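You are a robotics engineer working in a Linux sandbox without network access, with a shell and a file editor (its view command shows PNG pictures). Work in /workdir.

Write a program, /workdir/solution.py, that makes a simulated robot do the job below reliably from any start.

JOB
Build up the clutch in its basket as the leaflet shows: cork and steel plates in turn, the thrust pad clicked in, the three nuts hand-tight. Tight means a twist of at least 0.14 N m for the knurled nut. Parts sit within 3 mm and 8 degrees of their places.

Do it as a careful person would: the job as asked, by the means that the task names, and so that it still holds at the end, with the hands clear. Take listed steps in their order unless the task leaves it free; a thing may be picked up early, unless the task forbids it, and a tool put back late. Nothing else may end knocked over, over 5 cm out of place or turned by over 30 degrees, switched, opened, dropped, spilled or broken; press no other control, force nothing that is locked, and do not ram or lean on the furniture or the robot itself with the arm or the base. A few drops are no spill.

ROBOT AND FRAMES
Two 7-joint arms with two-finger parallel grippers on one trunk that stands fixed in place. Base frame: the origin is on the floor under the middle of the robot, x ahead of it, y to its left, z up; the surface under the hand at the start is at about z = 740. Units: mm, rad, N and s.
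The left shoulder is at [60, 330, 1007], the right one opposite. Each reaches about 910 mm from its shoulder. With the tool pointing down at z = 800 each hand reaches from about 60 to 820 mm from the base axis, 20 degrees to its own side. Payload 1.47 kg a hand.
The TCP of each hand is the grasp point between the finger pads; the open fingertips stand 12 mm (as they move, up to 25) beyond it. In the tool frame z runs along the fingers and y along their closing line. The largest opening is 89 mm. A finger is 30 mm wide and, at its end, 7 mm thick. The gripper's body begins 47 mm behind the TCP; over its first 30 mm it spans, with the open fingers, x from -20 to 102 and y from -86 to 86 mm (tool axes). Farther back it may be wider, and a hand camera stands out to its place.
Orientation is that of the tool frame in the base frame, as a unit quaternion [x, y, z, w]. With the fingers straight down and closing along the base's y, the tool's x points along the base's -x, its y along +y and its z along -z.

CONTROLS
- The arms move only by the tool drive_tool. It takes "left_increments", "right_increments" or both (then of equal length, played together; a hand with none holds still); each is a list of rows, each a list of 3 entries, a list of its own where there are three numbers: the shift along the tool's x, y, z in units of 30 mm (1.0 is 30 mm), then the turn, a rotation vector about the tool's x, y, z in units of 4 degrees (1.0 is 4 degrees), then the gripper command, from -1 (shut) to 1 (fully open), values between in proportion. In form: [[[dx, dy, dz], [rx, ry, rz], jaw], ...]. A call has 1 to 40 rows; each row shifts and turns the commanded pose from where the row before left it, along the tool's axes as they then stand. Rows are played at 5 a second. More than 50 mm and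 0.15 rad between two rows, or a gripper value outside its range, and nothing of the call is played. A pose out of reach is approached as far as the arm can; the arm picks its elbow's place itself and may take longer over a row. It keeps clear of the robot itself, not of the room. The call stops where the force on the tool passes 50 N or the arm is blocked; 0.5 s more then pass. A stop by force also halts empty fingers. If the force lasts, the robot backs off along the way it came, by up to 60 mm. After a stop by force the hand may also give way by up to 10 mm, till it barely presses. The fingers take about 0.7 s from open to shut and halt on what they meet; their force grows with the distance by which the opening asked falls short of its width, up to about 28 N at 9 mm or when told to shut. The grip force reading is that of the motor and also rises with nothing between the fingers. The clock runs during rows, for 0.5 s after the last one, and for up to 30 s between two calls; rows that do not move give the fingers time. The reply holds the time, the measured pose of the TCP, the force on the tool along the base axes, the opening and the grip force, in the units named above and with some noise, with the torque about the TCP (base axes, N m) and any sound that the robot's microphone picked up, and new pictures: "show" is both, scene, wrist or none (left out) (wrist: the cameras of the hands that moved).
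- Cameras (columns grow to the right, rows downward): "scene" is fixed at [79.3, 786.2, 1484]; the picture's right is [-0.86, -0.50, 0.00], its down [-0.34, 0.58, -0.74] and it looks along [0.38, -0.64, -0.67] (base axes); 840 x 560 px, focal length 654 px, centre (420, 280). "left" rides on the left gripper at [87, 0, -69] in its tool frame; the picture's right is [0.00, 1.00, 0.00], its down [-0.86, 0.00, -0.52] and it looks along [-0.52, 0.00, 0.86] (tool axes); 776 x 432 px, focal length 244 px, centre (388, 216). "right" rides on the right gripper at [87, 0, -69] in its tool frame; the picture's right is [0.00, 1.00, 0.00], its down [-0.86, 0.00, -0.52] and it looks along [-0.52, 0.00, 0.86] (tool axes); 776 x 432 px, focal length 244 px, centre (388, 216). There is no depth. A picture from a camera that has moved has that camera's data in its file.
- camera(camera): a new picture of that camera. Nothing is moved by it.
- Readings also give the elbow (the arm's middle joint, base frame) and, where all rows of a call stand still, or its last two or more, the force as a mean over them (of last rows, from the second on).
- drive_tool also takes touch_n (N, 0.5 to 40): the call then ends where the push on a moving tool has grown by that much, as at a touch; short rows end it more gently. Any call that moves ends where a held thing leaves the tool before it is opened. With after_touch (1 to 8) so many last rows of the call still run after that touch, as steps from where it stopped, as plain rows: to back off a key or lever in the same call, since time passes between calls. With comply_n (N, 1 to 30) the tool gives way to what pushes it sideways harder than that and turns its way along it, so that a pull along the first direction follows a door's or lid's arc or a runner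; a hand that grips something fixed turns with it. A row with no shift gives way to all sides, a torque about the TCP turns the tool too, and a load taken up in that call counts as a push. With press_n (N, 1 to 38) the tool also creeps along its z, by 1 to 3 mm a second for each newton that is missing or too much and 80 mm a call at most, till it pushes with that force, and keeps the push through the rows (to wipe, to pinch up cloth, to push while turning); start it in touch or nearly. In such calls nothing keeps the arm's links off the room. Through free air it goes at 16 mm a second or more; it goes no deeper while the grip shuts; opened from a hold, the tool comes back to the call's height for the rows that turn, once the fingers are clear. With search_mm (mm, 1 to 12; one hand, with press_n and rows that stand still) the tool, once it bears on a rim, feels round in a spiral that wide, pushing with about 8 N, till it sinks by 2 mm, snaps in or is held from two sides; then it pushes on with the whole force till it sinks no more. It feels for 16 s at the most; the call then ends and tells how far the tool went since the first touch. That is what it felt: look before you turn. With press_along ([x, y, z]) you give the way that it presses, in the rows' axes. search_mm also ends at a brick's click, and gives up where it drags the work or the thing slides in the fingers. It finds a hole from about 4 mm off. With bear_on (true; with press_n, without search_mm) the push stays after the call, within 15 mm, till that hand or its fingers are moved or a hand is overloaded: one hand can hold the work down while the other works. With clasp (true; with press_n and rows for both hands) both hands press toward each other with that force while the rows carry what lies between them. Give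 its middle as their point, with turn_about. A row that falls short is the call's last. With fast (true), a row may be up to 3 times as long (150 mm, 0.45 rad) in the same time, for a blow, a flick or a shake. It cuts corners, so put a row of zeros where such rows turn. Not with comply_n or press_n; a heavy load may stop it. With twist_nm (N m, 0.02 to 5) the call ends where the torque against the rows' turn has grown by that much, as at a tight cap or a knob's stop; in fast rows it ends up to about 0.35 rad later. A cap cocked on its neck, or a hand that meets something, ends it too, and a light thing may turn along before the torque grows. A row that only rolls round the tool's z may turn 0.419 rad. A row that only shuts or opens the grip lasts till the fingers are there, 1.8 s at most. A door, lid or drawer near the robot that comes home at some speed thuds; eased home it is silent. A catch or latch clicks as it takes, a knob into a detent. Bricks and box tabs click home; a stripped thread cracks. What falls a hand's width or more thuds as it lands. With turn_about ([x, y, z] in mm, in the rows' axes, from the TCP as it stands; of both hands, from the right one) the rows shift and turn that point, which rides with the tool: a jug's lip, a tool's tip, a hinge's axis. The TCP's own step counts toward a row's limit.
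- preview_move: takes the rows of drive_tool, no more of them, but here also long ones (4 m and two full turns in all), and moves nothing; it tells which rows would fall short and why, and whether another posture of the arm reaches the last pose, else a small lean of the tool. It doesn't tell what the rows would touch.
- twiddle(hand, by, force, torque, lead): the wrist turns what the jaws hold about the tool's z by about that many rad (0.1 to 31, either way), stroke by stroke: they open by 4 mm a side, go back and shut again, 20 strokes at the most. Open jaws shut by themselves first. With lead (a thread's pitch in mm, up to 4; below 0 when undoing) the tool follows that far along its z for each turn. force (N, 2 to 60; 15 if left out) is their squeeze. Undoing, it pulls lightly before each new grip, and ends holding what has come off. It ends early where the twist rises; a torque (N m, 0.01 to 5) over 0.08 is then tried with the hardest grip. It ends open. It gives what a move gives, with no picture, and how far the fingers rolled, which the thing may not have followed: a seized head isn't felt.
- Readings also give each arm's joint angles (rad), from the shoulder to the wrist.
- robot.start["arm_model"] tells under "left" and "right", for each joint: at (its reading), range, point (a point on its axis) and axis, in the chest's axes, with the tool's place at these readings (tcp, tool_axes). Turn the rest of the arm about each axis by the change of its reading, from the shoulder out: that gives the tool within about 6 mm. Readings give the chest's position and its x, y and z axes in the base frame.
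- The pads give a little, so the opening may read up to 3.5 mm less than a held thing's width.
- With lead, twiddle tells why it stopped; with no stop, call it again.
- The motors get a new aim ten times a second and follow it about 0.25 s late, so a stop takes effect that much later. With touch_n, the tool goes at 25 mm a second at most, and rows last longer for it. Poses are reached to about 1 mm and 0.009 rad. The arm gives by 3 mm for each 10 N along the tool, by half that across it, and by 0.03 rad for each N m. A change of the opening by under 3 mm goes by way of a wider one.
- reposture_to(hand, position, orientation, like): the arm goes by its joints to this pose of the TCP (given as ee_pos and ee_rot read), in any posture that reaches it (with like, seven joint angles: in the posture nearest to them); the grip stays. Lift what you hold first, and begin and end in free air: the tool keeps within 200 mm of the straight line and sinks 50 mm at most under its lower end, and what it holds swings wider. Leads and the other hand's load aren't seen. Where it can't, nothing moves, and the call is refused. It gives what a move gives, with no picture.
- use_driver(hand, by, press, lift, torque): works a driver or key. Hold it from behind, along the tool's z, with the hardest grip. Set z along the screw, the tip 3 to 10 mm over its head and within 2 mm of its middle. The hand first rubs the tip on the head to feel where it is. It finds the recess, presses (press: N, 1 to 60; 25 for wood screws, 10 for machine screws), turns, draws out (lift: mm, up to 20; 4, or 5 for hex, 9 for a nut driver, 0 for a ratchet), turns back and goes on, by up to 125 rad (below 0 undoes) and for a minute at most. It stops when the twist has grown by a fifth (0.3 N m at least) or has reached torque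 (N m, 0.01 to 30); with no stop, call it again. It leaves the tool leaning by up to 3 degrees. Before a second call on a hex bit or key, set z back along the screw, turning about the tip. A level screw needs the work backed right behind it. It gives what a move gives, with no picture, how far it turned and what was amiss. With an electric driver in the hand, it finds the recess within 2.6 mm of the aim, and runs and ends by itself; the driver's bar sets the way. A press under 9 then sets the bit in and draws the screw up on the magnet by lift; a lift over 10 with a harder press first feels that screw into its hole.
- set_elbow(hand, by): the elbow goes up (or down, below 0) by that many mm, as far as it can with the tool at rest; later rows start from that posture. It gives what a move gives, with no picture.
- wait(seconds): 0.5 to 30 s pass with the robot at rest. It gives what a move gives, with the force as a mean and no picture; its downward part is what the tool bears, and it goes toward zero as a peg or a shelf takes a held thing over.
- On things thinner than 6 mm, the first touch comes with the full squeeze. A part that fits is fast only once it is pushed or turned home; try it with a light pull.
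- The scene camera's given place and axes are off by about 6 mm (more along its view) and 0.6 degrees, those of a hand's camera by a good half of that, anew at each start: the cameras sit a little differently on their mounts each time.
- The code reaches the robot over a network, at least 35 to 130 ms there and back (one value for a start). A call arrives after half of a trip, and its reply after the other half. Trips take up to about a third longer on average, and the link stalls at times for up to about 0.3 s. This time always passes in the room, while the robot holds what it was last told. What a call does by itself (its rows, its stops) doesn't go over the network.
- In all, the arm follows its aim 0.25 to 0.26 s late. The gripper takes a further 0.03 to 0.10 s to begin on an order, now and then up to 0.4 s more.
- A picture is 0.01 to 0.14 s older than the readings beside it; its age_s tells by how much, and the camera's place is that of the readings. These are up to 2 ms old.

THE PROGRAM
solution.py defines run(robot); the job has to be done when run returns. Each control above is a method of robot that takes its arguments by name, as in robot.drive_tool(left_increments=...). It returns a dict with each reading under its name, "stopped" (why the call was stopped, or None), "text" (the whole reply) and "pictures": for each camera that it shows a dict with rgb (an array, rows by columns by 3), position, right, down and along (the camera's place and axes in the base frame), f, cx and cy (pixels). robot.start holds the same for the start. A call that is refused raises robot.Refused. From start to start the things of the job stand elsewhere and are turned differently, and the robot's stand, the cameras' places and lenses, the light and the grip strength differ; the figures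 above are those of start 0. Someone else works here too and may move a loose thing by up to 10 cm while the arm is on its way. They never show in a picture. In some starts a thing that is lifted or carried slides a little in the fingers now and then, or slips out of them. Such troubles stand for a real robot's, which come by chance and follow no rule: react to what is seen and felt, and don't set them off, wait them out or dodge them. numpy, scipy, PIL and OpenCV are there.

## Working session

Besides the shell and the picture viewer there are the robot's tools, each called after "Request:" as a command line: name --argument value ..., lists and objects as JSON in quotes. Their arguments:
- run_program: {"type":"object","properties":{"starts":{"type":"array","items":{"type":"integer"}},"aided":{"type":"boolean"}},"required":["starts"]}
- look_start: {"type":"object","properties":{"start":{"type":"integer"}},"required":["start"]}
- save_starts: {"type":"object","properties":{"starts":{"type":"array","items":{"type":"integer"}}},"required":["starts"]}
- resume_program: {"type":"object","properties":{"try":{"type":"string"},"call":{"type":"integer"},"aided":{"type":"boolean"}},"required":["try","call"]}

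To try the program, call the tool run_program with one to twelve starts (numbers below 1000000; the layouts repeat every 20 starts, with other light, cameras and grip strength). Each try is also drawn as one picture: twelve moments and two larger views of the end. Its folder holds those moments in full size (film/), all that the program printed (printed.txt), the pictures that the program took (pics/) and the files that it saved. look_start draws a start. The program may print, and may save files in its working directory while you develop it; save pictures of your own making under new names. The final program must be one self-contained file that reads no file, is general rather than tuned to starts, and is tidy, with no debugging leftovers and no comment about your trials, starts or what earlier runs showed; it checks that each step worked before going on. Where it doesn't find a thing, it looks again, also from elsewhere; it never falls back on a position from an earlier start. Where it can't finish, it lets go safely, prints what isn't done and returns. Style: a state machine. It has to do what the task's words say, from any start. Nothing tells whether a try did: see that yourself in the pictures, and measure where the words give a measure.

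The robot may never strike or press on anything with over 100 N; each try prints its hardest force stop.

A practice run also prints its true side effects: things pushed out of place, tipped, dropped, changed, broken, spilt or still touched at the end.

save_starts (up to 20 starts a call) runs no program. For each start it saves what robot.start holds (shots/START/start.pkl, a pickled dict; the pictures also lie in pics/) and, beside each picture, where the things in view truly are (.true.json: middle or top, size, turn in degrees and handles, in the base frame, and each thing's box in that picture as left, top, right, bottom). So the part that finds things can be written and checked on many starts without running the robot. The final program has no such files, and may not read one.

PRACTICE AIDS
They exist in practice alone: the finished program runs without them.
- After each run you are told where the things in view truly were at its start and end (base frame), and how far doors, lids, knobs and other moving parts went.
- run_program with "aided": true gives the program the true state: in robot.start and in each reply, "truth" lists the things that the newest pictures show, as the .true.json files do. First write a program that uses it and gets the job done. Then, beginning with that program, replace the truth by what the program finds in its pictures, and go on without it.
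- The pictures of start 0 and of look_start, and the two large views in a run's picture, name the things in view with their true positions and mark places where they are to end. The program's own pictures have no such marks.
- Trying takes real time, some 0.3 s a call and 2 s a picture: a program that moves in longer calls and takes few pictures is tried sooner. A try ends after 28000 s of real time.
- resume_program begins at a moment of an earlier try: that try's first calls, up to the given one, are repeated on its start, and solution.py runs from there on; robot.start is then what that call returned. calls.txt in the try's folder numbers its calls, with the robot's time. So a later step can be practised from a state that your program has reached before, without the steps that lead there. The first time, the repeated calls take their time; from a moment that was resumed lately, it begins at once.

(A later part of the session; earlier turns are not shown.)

```bash
cd /workdir/dev; cat src/d_fit.py src/d_models.py
```

```text
# ---------------------------------------------------------------- measuring by edges


class Pose(namedtuple("Pose", "pos rot")):
    """The middle of a part's underside, and its axes."""

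    @property
    def yaw(self):
        return bearing(self.rot[:, 0])

    @property
    def axis(self):
        return self.rot[:, 2]

    @property
    def tilt(self):
        return math.degrees(math.acos(np.clip(self.rot[2, 2], -1, 1)))

    def point(self, local):
        return local @ self.rot.T + self.pos

    def moved(self, change):
        """Shifted by the first three entries, spun by the fourth, tipped by the last two."""
        change = np.r_[change, np.zeros(6 - len(change))]
        return Pose(self.pos + change[:3], self.rot @ turn(change[[4, 5, 3]]))

    def within(self, pos, rot):
        """This pose in the given frame."""
        return Pose(rot.T @ (self.pos - pos), rot.T @ self.rot)

    def beyond(self, pos, rot):
        """This pose, given in that frame, in the base frame."""
        return Pose(rot @ self.pos + pos, rot @ self.rot)


# An edge model has a row per sample: the point, the edge's direction, the height of the wall
# that falls away to its right (below 0: to its left), and the radius of a post whose outline it is.


def arc(radius, z, wall, start=0, end=360, centre=(0, 0), gap=2.0):
    count = max(2, round(math.radians(end - start) * radius / gap))
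    angles = np.radians(start + (end - start) * (np.arange(count) + 0.5) / count)
    return np.array([(centre[0] + radius * c, centre[1] + radius * s, z, -s, c, 0, wall, 0)
                     for c, s in zip(np.cos(angles), np.sin(angles))])


def line(start, end, wall, bulge=0, gap=0.7):
    way = np.subtract(end, start)
    count = max(2, round(np.linalg.norm(way) / gap))
    return np.array([(*(start + way * (i + 0.5) / count), *unit(way), wall, bulge) for i in range(count)])


def flanks(inner, outer, half_width, z, wall):
    """The two sides of a tab that points along x; with a wall below 0, of a slot."""
    return np.vstack([line((inner, side * half_width, z), (outer, side * half_width, z), -side * wall)
                      for side in (1, -1)])


def post(x, radius, low, high):
    return np.vstack([line((x, 0, low), (x, 0, high), 0, side * radius, 1.5) for side in (1, -1)])


def repeat(count, *pieces, first=0):
    rows = np.vstack(pieces)
    turns = [spin(first + 360 * i / count).T for i in range(count)]
    return np.vstack([np.c_[rows[:, :3] @ t, rows[:, 3:6] @ t, rows[:, 6:]] for t in turns])


def edge_points(view, model, pose):
    """Where a model's edges lie in the base frame, as seen from this view."""
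    points, ways = pose.point(model[:, :3]), model[:, 3:6] @ pose.rot.T
    if model[:, 7].any():
        points = points + model[:, 7:] * unit(np.cross(ways, view.place - points))
    return points, ways


def edge_pixels(view, model, pose):
    """A model's edge pixels, their normals, and which of them show as one clean edge."""
    points, ways = edge_points(view, model, pose)
    pixels = view.project(points)
    along = unit(view.project(points + 0.1 * ways) - pixels)
    normals = np.c_[along[:, 1], -along[:, 0]]
    facing = (np.cross(ways, pose.axis) * (view.place - points)).sum(1) * model[:, 6] > 0
    foot = view.project(points - np.abs(model[:, 6:7]) * pose.axis)
    wall = np.abs(((foot - pixels) * normals).sum(1)) * facing
    free = view.sample(view.covered, pixels, smooth=False, outside=1) == 0
    return pixels, normals, free & ((wall < 0.7) | (wall > 4))


def find_edges(view, image, pixels, normals, reach):
    """The strongest edge within reach along each normal: how far off it is, and how strong."""
    steps = np.arange(-reach - 0.75, reach + 0.76, 0.25)
    profile = view.sample(image, pixels[:, None] + normals[:, None] * steps[:, None])
    slope = np.linalg.norm((profile[:, 4:] - profile[:, :-4]).reshape(len(pixels), len(steps) - 4, -1), axis=2)
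    before, here, after = slope[:, :-2], slope[:, 1:-1], slope[:, 2:]
    steps = steps[3:-3]
    peaks = here * (here >= before) * (here >= after)
    best = np.arange(len(pixels)), np.argmax(peaks * np.exp(-(steps / (1.2 * reach)) ** 2), axis=1)
    bend = np.minimum(before[best] - 2 * here[best] + after[best], -1e-6)
    return steps[best[1]] + 0.125 * np.clip((before[best] - after[best]) / bend, -2, 2), peaks[best]


def fit(views, model, pose, reaches, tipping=False, images=None, calibrate=False):
    """Moves a model onto the pictures' edges. Gives the pose and the share of edges that agree."""
    count, share = 6 if tipping else 4, 0.0
    for reach in reaches:
        marks, tried = [], 0
        for view, image in zip(views, images or [view.shades for view in views]):
            pixels, normals, clean = edge_pixels(view, model, pose)
            offsets, strength = find_edges(view, image, pixels, normals, reach)
            good = clean & (strength > 4)
            marks.append((view, model[good], (pixels + normals * offsets[:, None])[good], normals[good]))
            tried += clean.sum()
        if sum(len(mark[1]) for mark in marks) < 20:
            return pose, 0.0

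        def misses(change):
            moved, parts = pose.moved(change[:count]), [0.05 * change]
            for view, rows, pixels, normals in marks:
                if calibrate:
                    view.remount(view.arm.mount + change[count:])
                parts.append(((view.project(edge_points(view, rows, moved)[0]) - pixels) * normals).sum(1))
            return np.concatenate(parts)

        best = least_squares(misses, np.zeros(count + 6 * calibrate), loss="soft_l1",
                             f_scale=0.15 * reach, xtol=1e-3, ftol=1e-4)
        share = (np.abs(misses(best.x)[len(best.x):]) < 0.7).sum() / tried
        pose = pose.moved(best.x[:count])
        if calibrate:
            views[0].arm.mount = views[0].arm.mount + best.x[count:]
    return pose, share


def edge_score(views, model, pose):
    """How well a model's edges show in the pictures at this pose, from 0 to 1."""
    scores = []
    for view in views:
        pixels, normals, clean = edge_pixels(view, model, pose)
        sides = view.sample(view.shades, pixels[:, None] + normals[:, None] * np.array([[1.0], [-1.0]]))
        contrast = np.linalg.norm(sides[:, 0] - sides[:, 1], axis=1)[clean]
        scores.append(contrast / (contrast + 20))
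    scores = np.concatenate(scores)
    return scores.mean() if len(scores) else 0.0


def scan(views, model, pose, changes):
    """The best of several poses near a given one."""
    return max((pose.moved(change) for change in changes), key=lambda p: edge_score(views, model, p))


def spins(start, end, step=1.5):
    return [(0, 0, 0, angle) for angle in np.arange(start, end, step)]


STUD_RING = 21.0
RIM = repeat(6, arc(54.85, 64.4, 30, 12, 48), arc(52.5, 64.4, -30, 12, 48), flanks(52.2, 54.4, 9.8, 64.4, -30))
STUDS = repeat(3, arc(2.85, 57.6, 13, centre=(STUD_RING, 0), gap=1), post(STUD_RING, 4, 32, 44),
               post(STUD_RING, 3, 47, 56), first=60)
DRUM = np.vstack([arc(27.7, 24.9, -21), arc(30.3, 24.9, 3), arc(15.9, 12.7, 8),
                  repeat(6, arc(33.8, 22.4, 18, 11, 49), flanks(31, 33.5, 4.75, 22.4, -18)),
                  repeat(3, arc(9.5, 12.7, -12, 25, 95, gap=1), flanks(10, 12, 2.5, 12.7, -12))])
BOSS = np.vstack([arc(8.4, 17.6, 10, gap=1), arc(3.2, 18, -8, gap=1)])
HOLES = repeat(3, arc(4.5, 7.6, -7, centre=(STUD_RING, 0), gap=1), first=60)

# per kind: the angle after which it repeats, its outline, and all its edges
Model = namedtuple("Model", "period outline edges")
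MODELS = {
    BASKET: Model(60, arc(54.85, 64.4, 0), np.vstack([RIM, arc(8, 56, 10, gap=1)])),
    WASHER: Model(360, np.vstack([arc(21, 2.5, 0), arc(12.5, 2.5, 0)]),
                  np.vstack([arc(21, 4, 4, gap=1), arc(12.5, 4, -4, gap=1)])),
    HUB: Model(120, arc(49, 2.5, 0), np.vstack([arc(48.7, 3.5, 3.5), DRUM, STUDS])),
    CORK_PLATE: Model(60, np.vstack([arc(49, 2, 0), arc(35.5, 2, 0)]), np.vstack([
        arc(35.5, 3, -3), repeat(6, arc(49, 3, 3, 11, 49), line((55, -6, 3), (55, 6, 3), 3),
                                 flanks(50, 54.3, 7, 3, 3))])),
    STEEL_PLATE: Model(60, np.vstack([arc(49, 1, 0), arc(35, 1, 0)]), np.vstack([
        arc(49, 2, 2), repeat(6, arc(34.95, 2, -2, 9, 51), flanks(32.2, 34.3, 4, 2, 2),
                              line((31.8, -3.3, 2), (31.8, 3.3, 2), -2, gap=1.5))])),
    PRESSURE_PLATE: Model(120, arc(49, 6.5, 0), np.vstack([arc(49, 8, 8), HOLES, BOSS])),
}


def outline_images(views, kind):
    own = [kind.colour] + [METAL] * (kind is CORK_PLATE)
    return [cv2.GaussianBlur(100 * np.isin(view.colours, own).astype(np.float32), (0, 0), 1) for view in views]


def find_turn(views, edges, pose, period):
    """The pose spun so that the edges that are not round fall into place."""
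    across = np.abs((unit(edges[:, :2]) * edges[:, 3:5]).sum(1)) > 0.3
    return scan(views, edges[across], pose, spins(0, period)) if across.any() else pose


def measure_large(views, kind, guess):
    """The pose of a large part that lies near the guess, and the share of its edges that agree."""
    model, pose = MODELS[kind], Pose(guess, np.eye(3))
    if kind is BASKET:
        for span, step in ((10, 2), (2, 1)):
            shifts = np.arange(-span, span + 1, step)
            pose = scan(views, model.outline, pose, itertools.product(shifts, shifts))
    else:
        pose, _ = fit(views, model.outline, pose, (14, 7, 4), True, outline_images(views, kind))
    pose = find_turn(views, model.edges, pose, model.period)
    pose, share = fit(views, model.edges, pose, (3, 2, 1.5), tipping=True)
    if pose.tilt < 1.2:
        pose, share = fit(views, model.edges, Pose(pose.pos, spin(pose.yaw)), (1.5,))
    return pose, share


def key_contrast(views, basket):
    """Above 0 where the shaft's three dark keys lie along the basket's x, below 0 for 60 degrees on."""
    key = block((10.3, 11.3), (-0.7, 0.7), (40, 47), 1)
    light = [np.mean([np.log(view.sample(view.shades, view.project(basket.point(key @ spin(angle).T))) + 1)
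                      for view in views for angle in range(first, 360, 120)]) for first in (0, 60)]
    return light[1] - light[0]


# ---------------------------------------------------------------- measuring small parts by their outline

# the circles (radius, height) whose hull is the part
HULLS = {SPRING: [(7, 0.5), (7, 19.5)], NUT: [(9.5, 0.3), (9.5, 10.7)], PAD: [(2.8, 0), (8, 6.3), (8, 14.5)]}


def extent(kind, axes, ways):
    """How far a small part reaches from its middle, for each of its axes and each way."""
    along = axes @ ways.T
    across = np.sqrt(np.maximum(1 - along ** 2, 0))
    return np.max([radius * across + (z - kind.height / 2) * along for radius, z in HULLS[kind]], axis=0)


def grazing_planes(view, kind, middle, axis):
    """Normals of the planes through the camera that touch the part's blob, or None."""
    centre = view.project(middle)
    scale = view.focal / ((middle - view.place) @ view.axes[:, 2])
    angles = np.radians(np.arange(0, 360, 12))
    ring = np.c_[np.cos(angles), np.sin(angles), np.zeros_like(angles)]
    if axis is None:
        bounds = centre + 17 * scale * ring[:, :2]
    else:
        frame = axis_frame(axis)
        bounds = np.vstack([view.project(middle + (ring * (radius + 2) + UP * (z - kind.height / 2) * 1.25) @ frame.T)
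                            for radius, z in HULLS[kind]])
    window = cv2.fillConvexPoly(np.zeros_like(view.colours), cv2.convexHull(bounds.round().astype(np.int32)), 1)
    blob = (view.colours == kind.colour).astype(np.uint8)
    disc = cv2.getStructuringElement(cv2.MORPH_ELLIPSE, (5, 5))
    blob = cv2.morphologyEx(cv2.morphologyEx(blob, cv2.MORPH_CLOSE, disc) & window, cv2.MORPH_OPEN, disc)
    count, labels, stats, _ = cv2.connectedComponentsWithStats(blob)
    if count < 2 or stats[1:, 4].max() < 70 * scale ** 2:
        return None
    pixels = np.argwhere(labels == 1 + np.argmax(stats[1:, 4]))[:, ::-1]
    outermost = pixels[np.argmax(pixels @ ring[:, :2].T, axis=0)]
    beyond = outermost + 2.5 * ring[:, :2]
    true_edge = ~np.isin(view.sample(view.colours, beyond, smooth=False, outside=HIDDEN), (kind.colour, HIDDEN))
    offsets = ((outermost - view.middle) * ring[:, :2]).sum(1) + 0.3
    return unit(np.c_[ring[:, :2], -offsets / view.focal] @ view.axes.T)[true_edge]


def axis_frame(axis):
    """Axes whose z is the given one, reached from upright by the shortest turn."""
    hinge = np.cross(UP, axis)
    if np.linalg.norm(hinge) < 1e-6:
        return np.diag([1.0, np.sign(axis[2]), np.sign(axis[2])])
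    return turn(unit(hinge) * math.degrees(math.acos(np.clip(axis[2], -1, 1))))


def sphere(step):
    return np.array([heading(angle) * math.sin(math.radians(tilt)) + UP * math.cos(math.radians(tilt))
                     for tilt in range(0, 181, step)
                     for angle in np.linspace(0, 360, 1 + int(360 / step * math.sin(math.radians(tilt))), False)])


def measure_small(views, kind, guess, axes=sphere(5)):
    """The pose of a small part near the guess, and by how many mm its outline is off."""
    middle, axis, cost = guess, None, math.inf
    for narrow in (False, False, True):
        planes = [(view, grazing_planes(view, kind, middle, axis if narrow else None)) for view in views]
        planes = [(view, normals) for view, normals in planes if normals is not None and len(normals) > 8]
        if len(planes) < min(2, len(views)):
            return None, math.inf
        normals = np.vstack([normals for _, normals in planes])
        offsets = np.concatenate([normals @ (view.place - middle) for view, normals in planes])
        slope = np.c_[normals, np.ones(len(normals))]
        wanted = offsets - extent(kind, axes, normals)
        weights = np.ones_like(wanted)
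        for _ in range(5):
            normal = np.einsum("an,ni,nj->aij", weights, slope, slope, optimize=True) + np.diag([0.01] * 3 + [10])
            shifts = np.linalg.solve(normal, ((weights * wanted) @ slope)[..., None])[..., 0]
            misses = shifts @ slope.T - wanted
            weights = 1 / (1 + (misses / 0.5) ** 2)
        costs = np.minimum(np.abs(misses), 1.5).mean(1)
        best = np.argmin(costs + 0.04 * (np.abs(axes[:, 2]) < 0.999))
        middle, axis, cost = middle + shifts[best, :3], axes[best], costs[best]
    if kind is not PAD and axis[2] < 0:
        axis = -axis
    return Pose(middle - axis * kind.height / 2, axis_frame(axis)), cost
```

```bash
cd /workdir/dev; cat src/e_room.py; cat s2.py; cat dv.py
```

```text
# ---------------------------------------------------------------- keeping clear


def block(xs, ys, zs, gap=10.0):
    """Points that fill a box."""
    lines = [np.linspace(a, b, math.ceil(abs(b - a) / gap) + 1) for a, b in (xs, ys, zs)]
    return np.stack(np.meshgrid(*lines), -1).reshape(-1, 3)


def finger_shape(opening):
    """Points on one finger and its linkage, in the tool frame."""
    half, tip = opening / 2, tip_length(opening)
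    return [block((-15, 15), (half, half + 7), (tip - 17, tip), 7.5),
            block((-10, 10), (half, half + 13), (tip - 33, tip - 17)),
            block((-15, 15), (half, half + 28), (tip - 55, tip - 33), 15),
            block((-15, 15), (half, half + 42), (-60, -47), 15)]


def hand_shape(opening):
    finger = np.vstack(finger_shape(opening))
    return np.vstack([finger, finger * [1, -1, 1],
                      block((-20, 20), (-50, 50), (-77, -47), 20),
                      block((62, 104), (-24, 24), (-95, -47), 16),
                      block((-42, 42), (-55, 55), (-260, -77), 45)])


class Room:
    """What the hands must keep clear of: the table, the leaflet behind, and things standing up."""

    def __init__(self):
        self.table = 740.0
        self.back = 2000.0
        self.posts = []

    def clearance(self, points, floor=None):
        """The least room between these points and anything known."""
        height = points[:, 2] - self.table
        least = min(points[:, 2].min() - (self.table + 24 if floor is None else floor),
                    (0.87 * (self.back - points[:, 0]) + 0.45 * height).min())
        for centre, radius, top in self.posts:
            beside = np.hypot(*(points[:, :2] - centre[:2]).T) - radius
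            least = min(least, np.maximum(beside, points[:, 2] - top).min())
        return least

    def fits(self, arm, pos, rot, margin=8.0):
        return self.clearance(arm.shape() @ rot.T + pos) >= margin

    def route(self, arm, pos, rot):
        """The lowest clear way to a pose: a rise, a swing by the joints and a descent."""
        shape = arm.shape()
        for level in (0, 830, 860, 890, 920, 960, 1000):
            start, end = at_height(arm.aim, max(arm.aim[2], level)), at_height(pos, max(pos[2], level))
            first = arm.joints if start[2] == arm.aim[2] else arm.chain.solve(start, arm.aim_rot, arm.joints[4:6])
            last = arm.chain.reach(end, rot)
            if first is None or last is None:
                continue
            poses = (arm.chain.forward(joints)[:2] for joints in np.linspace(first, last, 25))
            if all(self.clearance(shape @ r.T + p) >= 6 for p, r in poses):
                return start, end, last
        return None

    def travel(self, arm, pos, rot):
        route = self.route(arm, pos, rot)
        if route is None:
            raise Trouble("no clear way for the %s arm" % arm.side)
        start, end, joints = route
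        if start[2] > arm.aim[2]:
            arm.move(start)
        arm.reposture(end, rot, joints)
        if arm.stopped or (end[2] > pos[2] and not arm.move(pos)):
            raise Trouble("the %s arm was stopped on its way" % arm.side)


def vantage(target, rot, distance):
    """The TCP's place from which the camera sees the target well, clear of the fingers."""
    return target - rot @ (CAMERA_IN_TOOL + distance * np.array([-0.36, 0, 1]))

def run(robot):
    robot=Logged(robot)
    L=Arm(robot,'left'); R=Arm(robot,'right'); room=Room(); T={}
    def note(tr):
        for t in tr or []: T[(t['name'],tuple(t['centre']))]=t
    note(robot.start['truth'])
    B=[t for t in T.values() if t['name']=='clutch basket'][0]['centre']
    room.back=round(B[0]/50-0.1)*50+150
    def go(A,p):
        p=np.array(p,float); d=p-A.chain.shoulder; r=np.hypot(*d[:2])
        if r>670: p[:2]=A.chain.shoulder[:2]+d[:2]*670/r
        az=bearing(d); yaw=0
        if A is L and az>-14: yaw=az+14
        if A is R and az<14: yaw=az-14
        q=A.chain.solve(p,tool_down(yaw))
        if q is None: print('no',p); return
        A.reposture(p,tool_down(yaw),q); return True
    park={'right':[280,-370,1000],'left':[280,420,1000]}
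    go(R,R.pos); go(R,park['right']); go(L,park['left'])
    xs=[270,(270+B[0]+90)/2,B[0]+90]; index=[]
    for A,ys in ((R,[-290,-70]),(L,[130,330,500])):
        for i,y in enumerate(ys):
            for x in xs[::1 if i%2==0 else -1]:
                if go(A,[x,y,925]): index.append(('survey',None,[A.look().n])); note(robot.truth)
        go(A,park[A.side])
    for t in T.values():
        room.posts.append((np.array(t['centre']),65 if 'basket' in t['name'] else t['size'][0]/2,t['foot_top_z'][1]))
    def see(A,c,yaw,h,lean=0):
        for dy in (0,20,-20,40,-40):
            rot=tool_down(yaw+dy,lean)
            for d in (h,h+25,h+50,h+80):
                p=vantage(c,rot,d)
                if room.fits(A,p,rot) and room.route(A,p,rot):
                    try: room.travel(A,p,rot)
                    except (Trouble,robot.Refused) as e: print('fail',e); continue
                    return [A.look().n]
        return []
    steel=min([t for t in T.values() if t['name']=='steel plate'],key=lambda t:t['centre'][0])
    for A in (R,L):
        sg=1 if A is L else -1
        c=np.array(steel['centre']); az=bearing(c-A.chain.shoulder); n=[]
        for yaw,h,lean in ((30,140,0),(30,150,28),(90,230,0),(150,140,0),(150,160,-28),(210,230,0),(270,140,0),(270,150,28)):
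            n+=see(A,c,az+sg*yaw,h,lean)
        index.append(('cal',steel,n))
        seen=set()
        for t in sorted(T.values(),key=lambda t:t['centre'][1]):
            c=np.array(t['centre']); left=apart(c,L.chain.shoulder)<660 and c[1]>-160 and apart(c,L.chain.shoulder)>100
            if left!=(A is L) or t is steel or (t['name'] in seen and 'plate' in t['name']): continue
            seen.add(t['name'])
            if 'basket' in t['name']: c=c+[0,0,25]
            az=bearing(c-A.chain.shoulder); n=[]
            for yaw in (60,180,300): n+=see(A,c,az+sg*yaw,125 if t['size'][0]<50 else 145)
            index.append((t['name'],t,n))
        A.move(at_height(A.aim,max(A.aim[2],890))); go(A,park[A.side])
    pickle.dump((index,list(T.values())),open('index.pkl','wb'))
    print([(a,len(n)) for a,t,n in index if a!='survey' and len(n)<3])
import sys,glob,pickle,types,importlib.util,os,time
import numpy as np, cv2
src=''.join(open(f).read() for f in sorted(glob.glob('/workdir/dev/src/*.py')))
open('/tmp/sol_src.py','w').write(src)
exec(compile(src,'/tmp/sol_src.py','exec'))
np.set_printoptions(suppress=True,linewidth=200,precision=2)
CAST={}
def load(f,mount=None,arms=None):
    p=pickle.load(open(f,'rb')); side=p.get('side','left')
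    a=types.SimpleNamespace(pos=p['tp'],rot=p['tR'],width=p.get('w',88.9),side=side,cast=CAST.setdefault((os.path.dirname(f),side),np.zeros(2)),mount=np.array(p.get('mount',np.zeros(6)) if mount is None else mount,float))
    v=View(p,a); v.truth=p.get('truth'); v.name=os.path.basename(f)[:-4]; return v
def mont(ims,cols,f='/workdir/v/a.png'):
    H=max(i.shape[0] for i in ims); W=max(i.shape[1] for i in ims)
    ims=[cv2.copyMakeBorder(i,0,H-i.shape[0]+2,0,W-i.shape[1]+2,0) for i in ims]
    while len(ims)%cols: ims.append(np.zeros_like(ims[0]))
    cv2.imwrite(f,np.vstack([np.hstack(ims[i:i+cols]) for i in range(0,len(ims),cols)]))
def bgr(v): return np.ascontiguousarray(v.rgb[:,:,::-1])
def label(im,t): cv2.putText(im,str(t),(3,12),0,0.42,(0,255,255),1); return im
def crop(v,c,half=60,sc=3,pts=None,text=None,gamma=1.0):
    u0=v.project(np.array(c,float)); M=np.array([[sc,0,half*sc-sc*u0[0]],[0,sc,half*sc-sc*u0[1]]])
    im=cv2.warpAffine(bgr(v),M,(int(2*half*sc),int(2*half*sc)),flags=cv2.INTER_CUBIC)
    if gamma!=1: im=(255*(im/255.)**gamma).astype(np.uint8)
    if pts is not None:
        for u in v.project(pts):
            q=(u-u0)*sc+half*sc; cv2.circle(im,(int(q[0]*16),int(q[1]*16)),8,(0,255,0),-1,cv2.LINE_AA,4)
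    return label(im,v.name if text is None else text)

PAL=np.array([(90,140,180),(70,110,50),(200,200,200),(0,220,255),(0,0,255),(255,80,0),(40,70,150),(0,0,0)],np.uint8)
def data(d): return pickle.load(open(d+'/index.pkl','rb'))
def views_of(d,name,k=0):
    idx,T=data(d); M=pickle.load(open('/workdir/dev/mounts.pkl','rb')); out=[]
    for a,t,ns in idx:
        if a==name and ns:
            V=[load(f'{d}/v{n:04d}.pkl') for n in ns]
            for v in V: v.arm.mount=M[d,v.arm.side]; v.remount(v.arm.mount)
            out.append((t,V))
    return out
def truth_pose(t): return Pose(np.array([*t['centre'][:2],t['foot_top_z'][0]],float),spin(t['yaw']))
def offs(V,pose,parts,reach=2):
    for nm,m in parts.items():
        o=[];S=[]
        for v in V:
            u,n,c=edge_pixels(v,m,pose); off,st=find_edges(v,v.shades,u,n,reach); X,W=edge_points(v,m,pose)
            d=np.cross(W,UP) if not m[:,7].any() else np.sign(m[:,7:])*unit(np.cross(W,v.place-X))
            k=((v.project(X+d)-u)*n).sum(1); o+=list((off/k)[c&(st>4)]); S+=list(st[c])
        if o: print('  %s %.2f (iqr %.2f, n %d/%d, st %.0f)'%(nm,np.median(o),np.subtract(*np.percentile(o,[75,25])),len(o),len(S),np.median(S)),end='')
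    print()
def over(v,model,pose,half=110,sc=2.3,c=None,**k):
    u,n,ok=edge_pixels(v,model,pose); return crop(v,pose.point(model[:,:3].mean(0)) if c is None else c,half,sc,edge_points(v,model,pose)[0][ok],**k)
```

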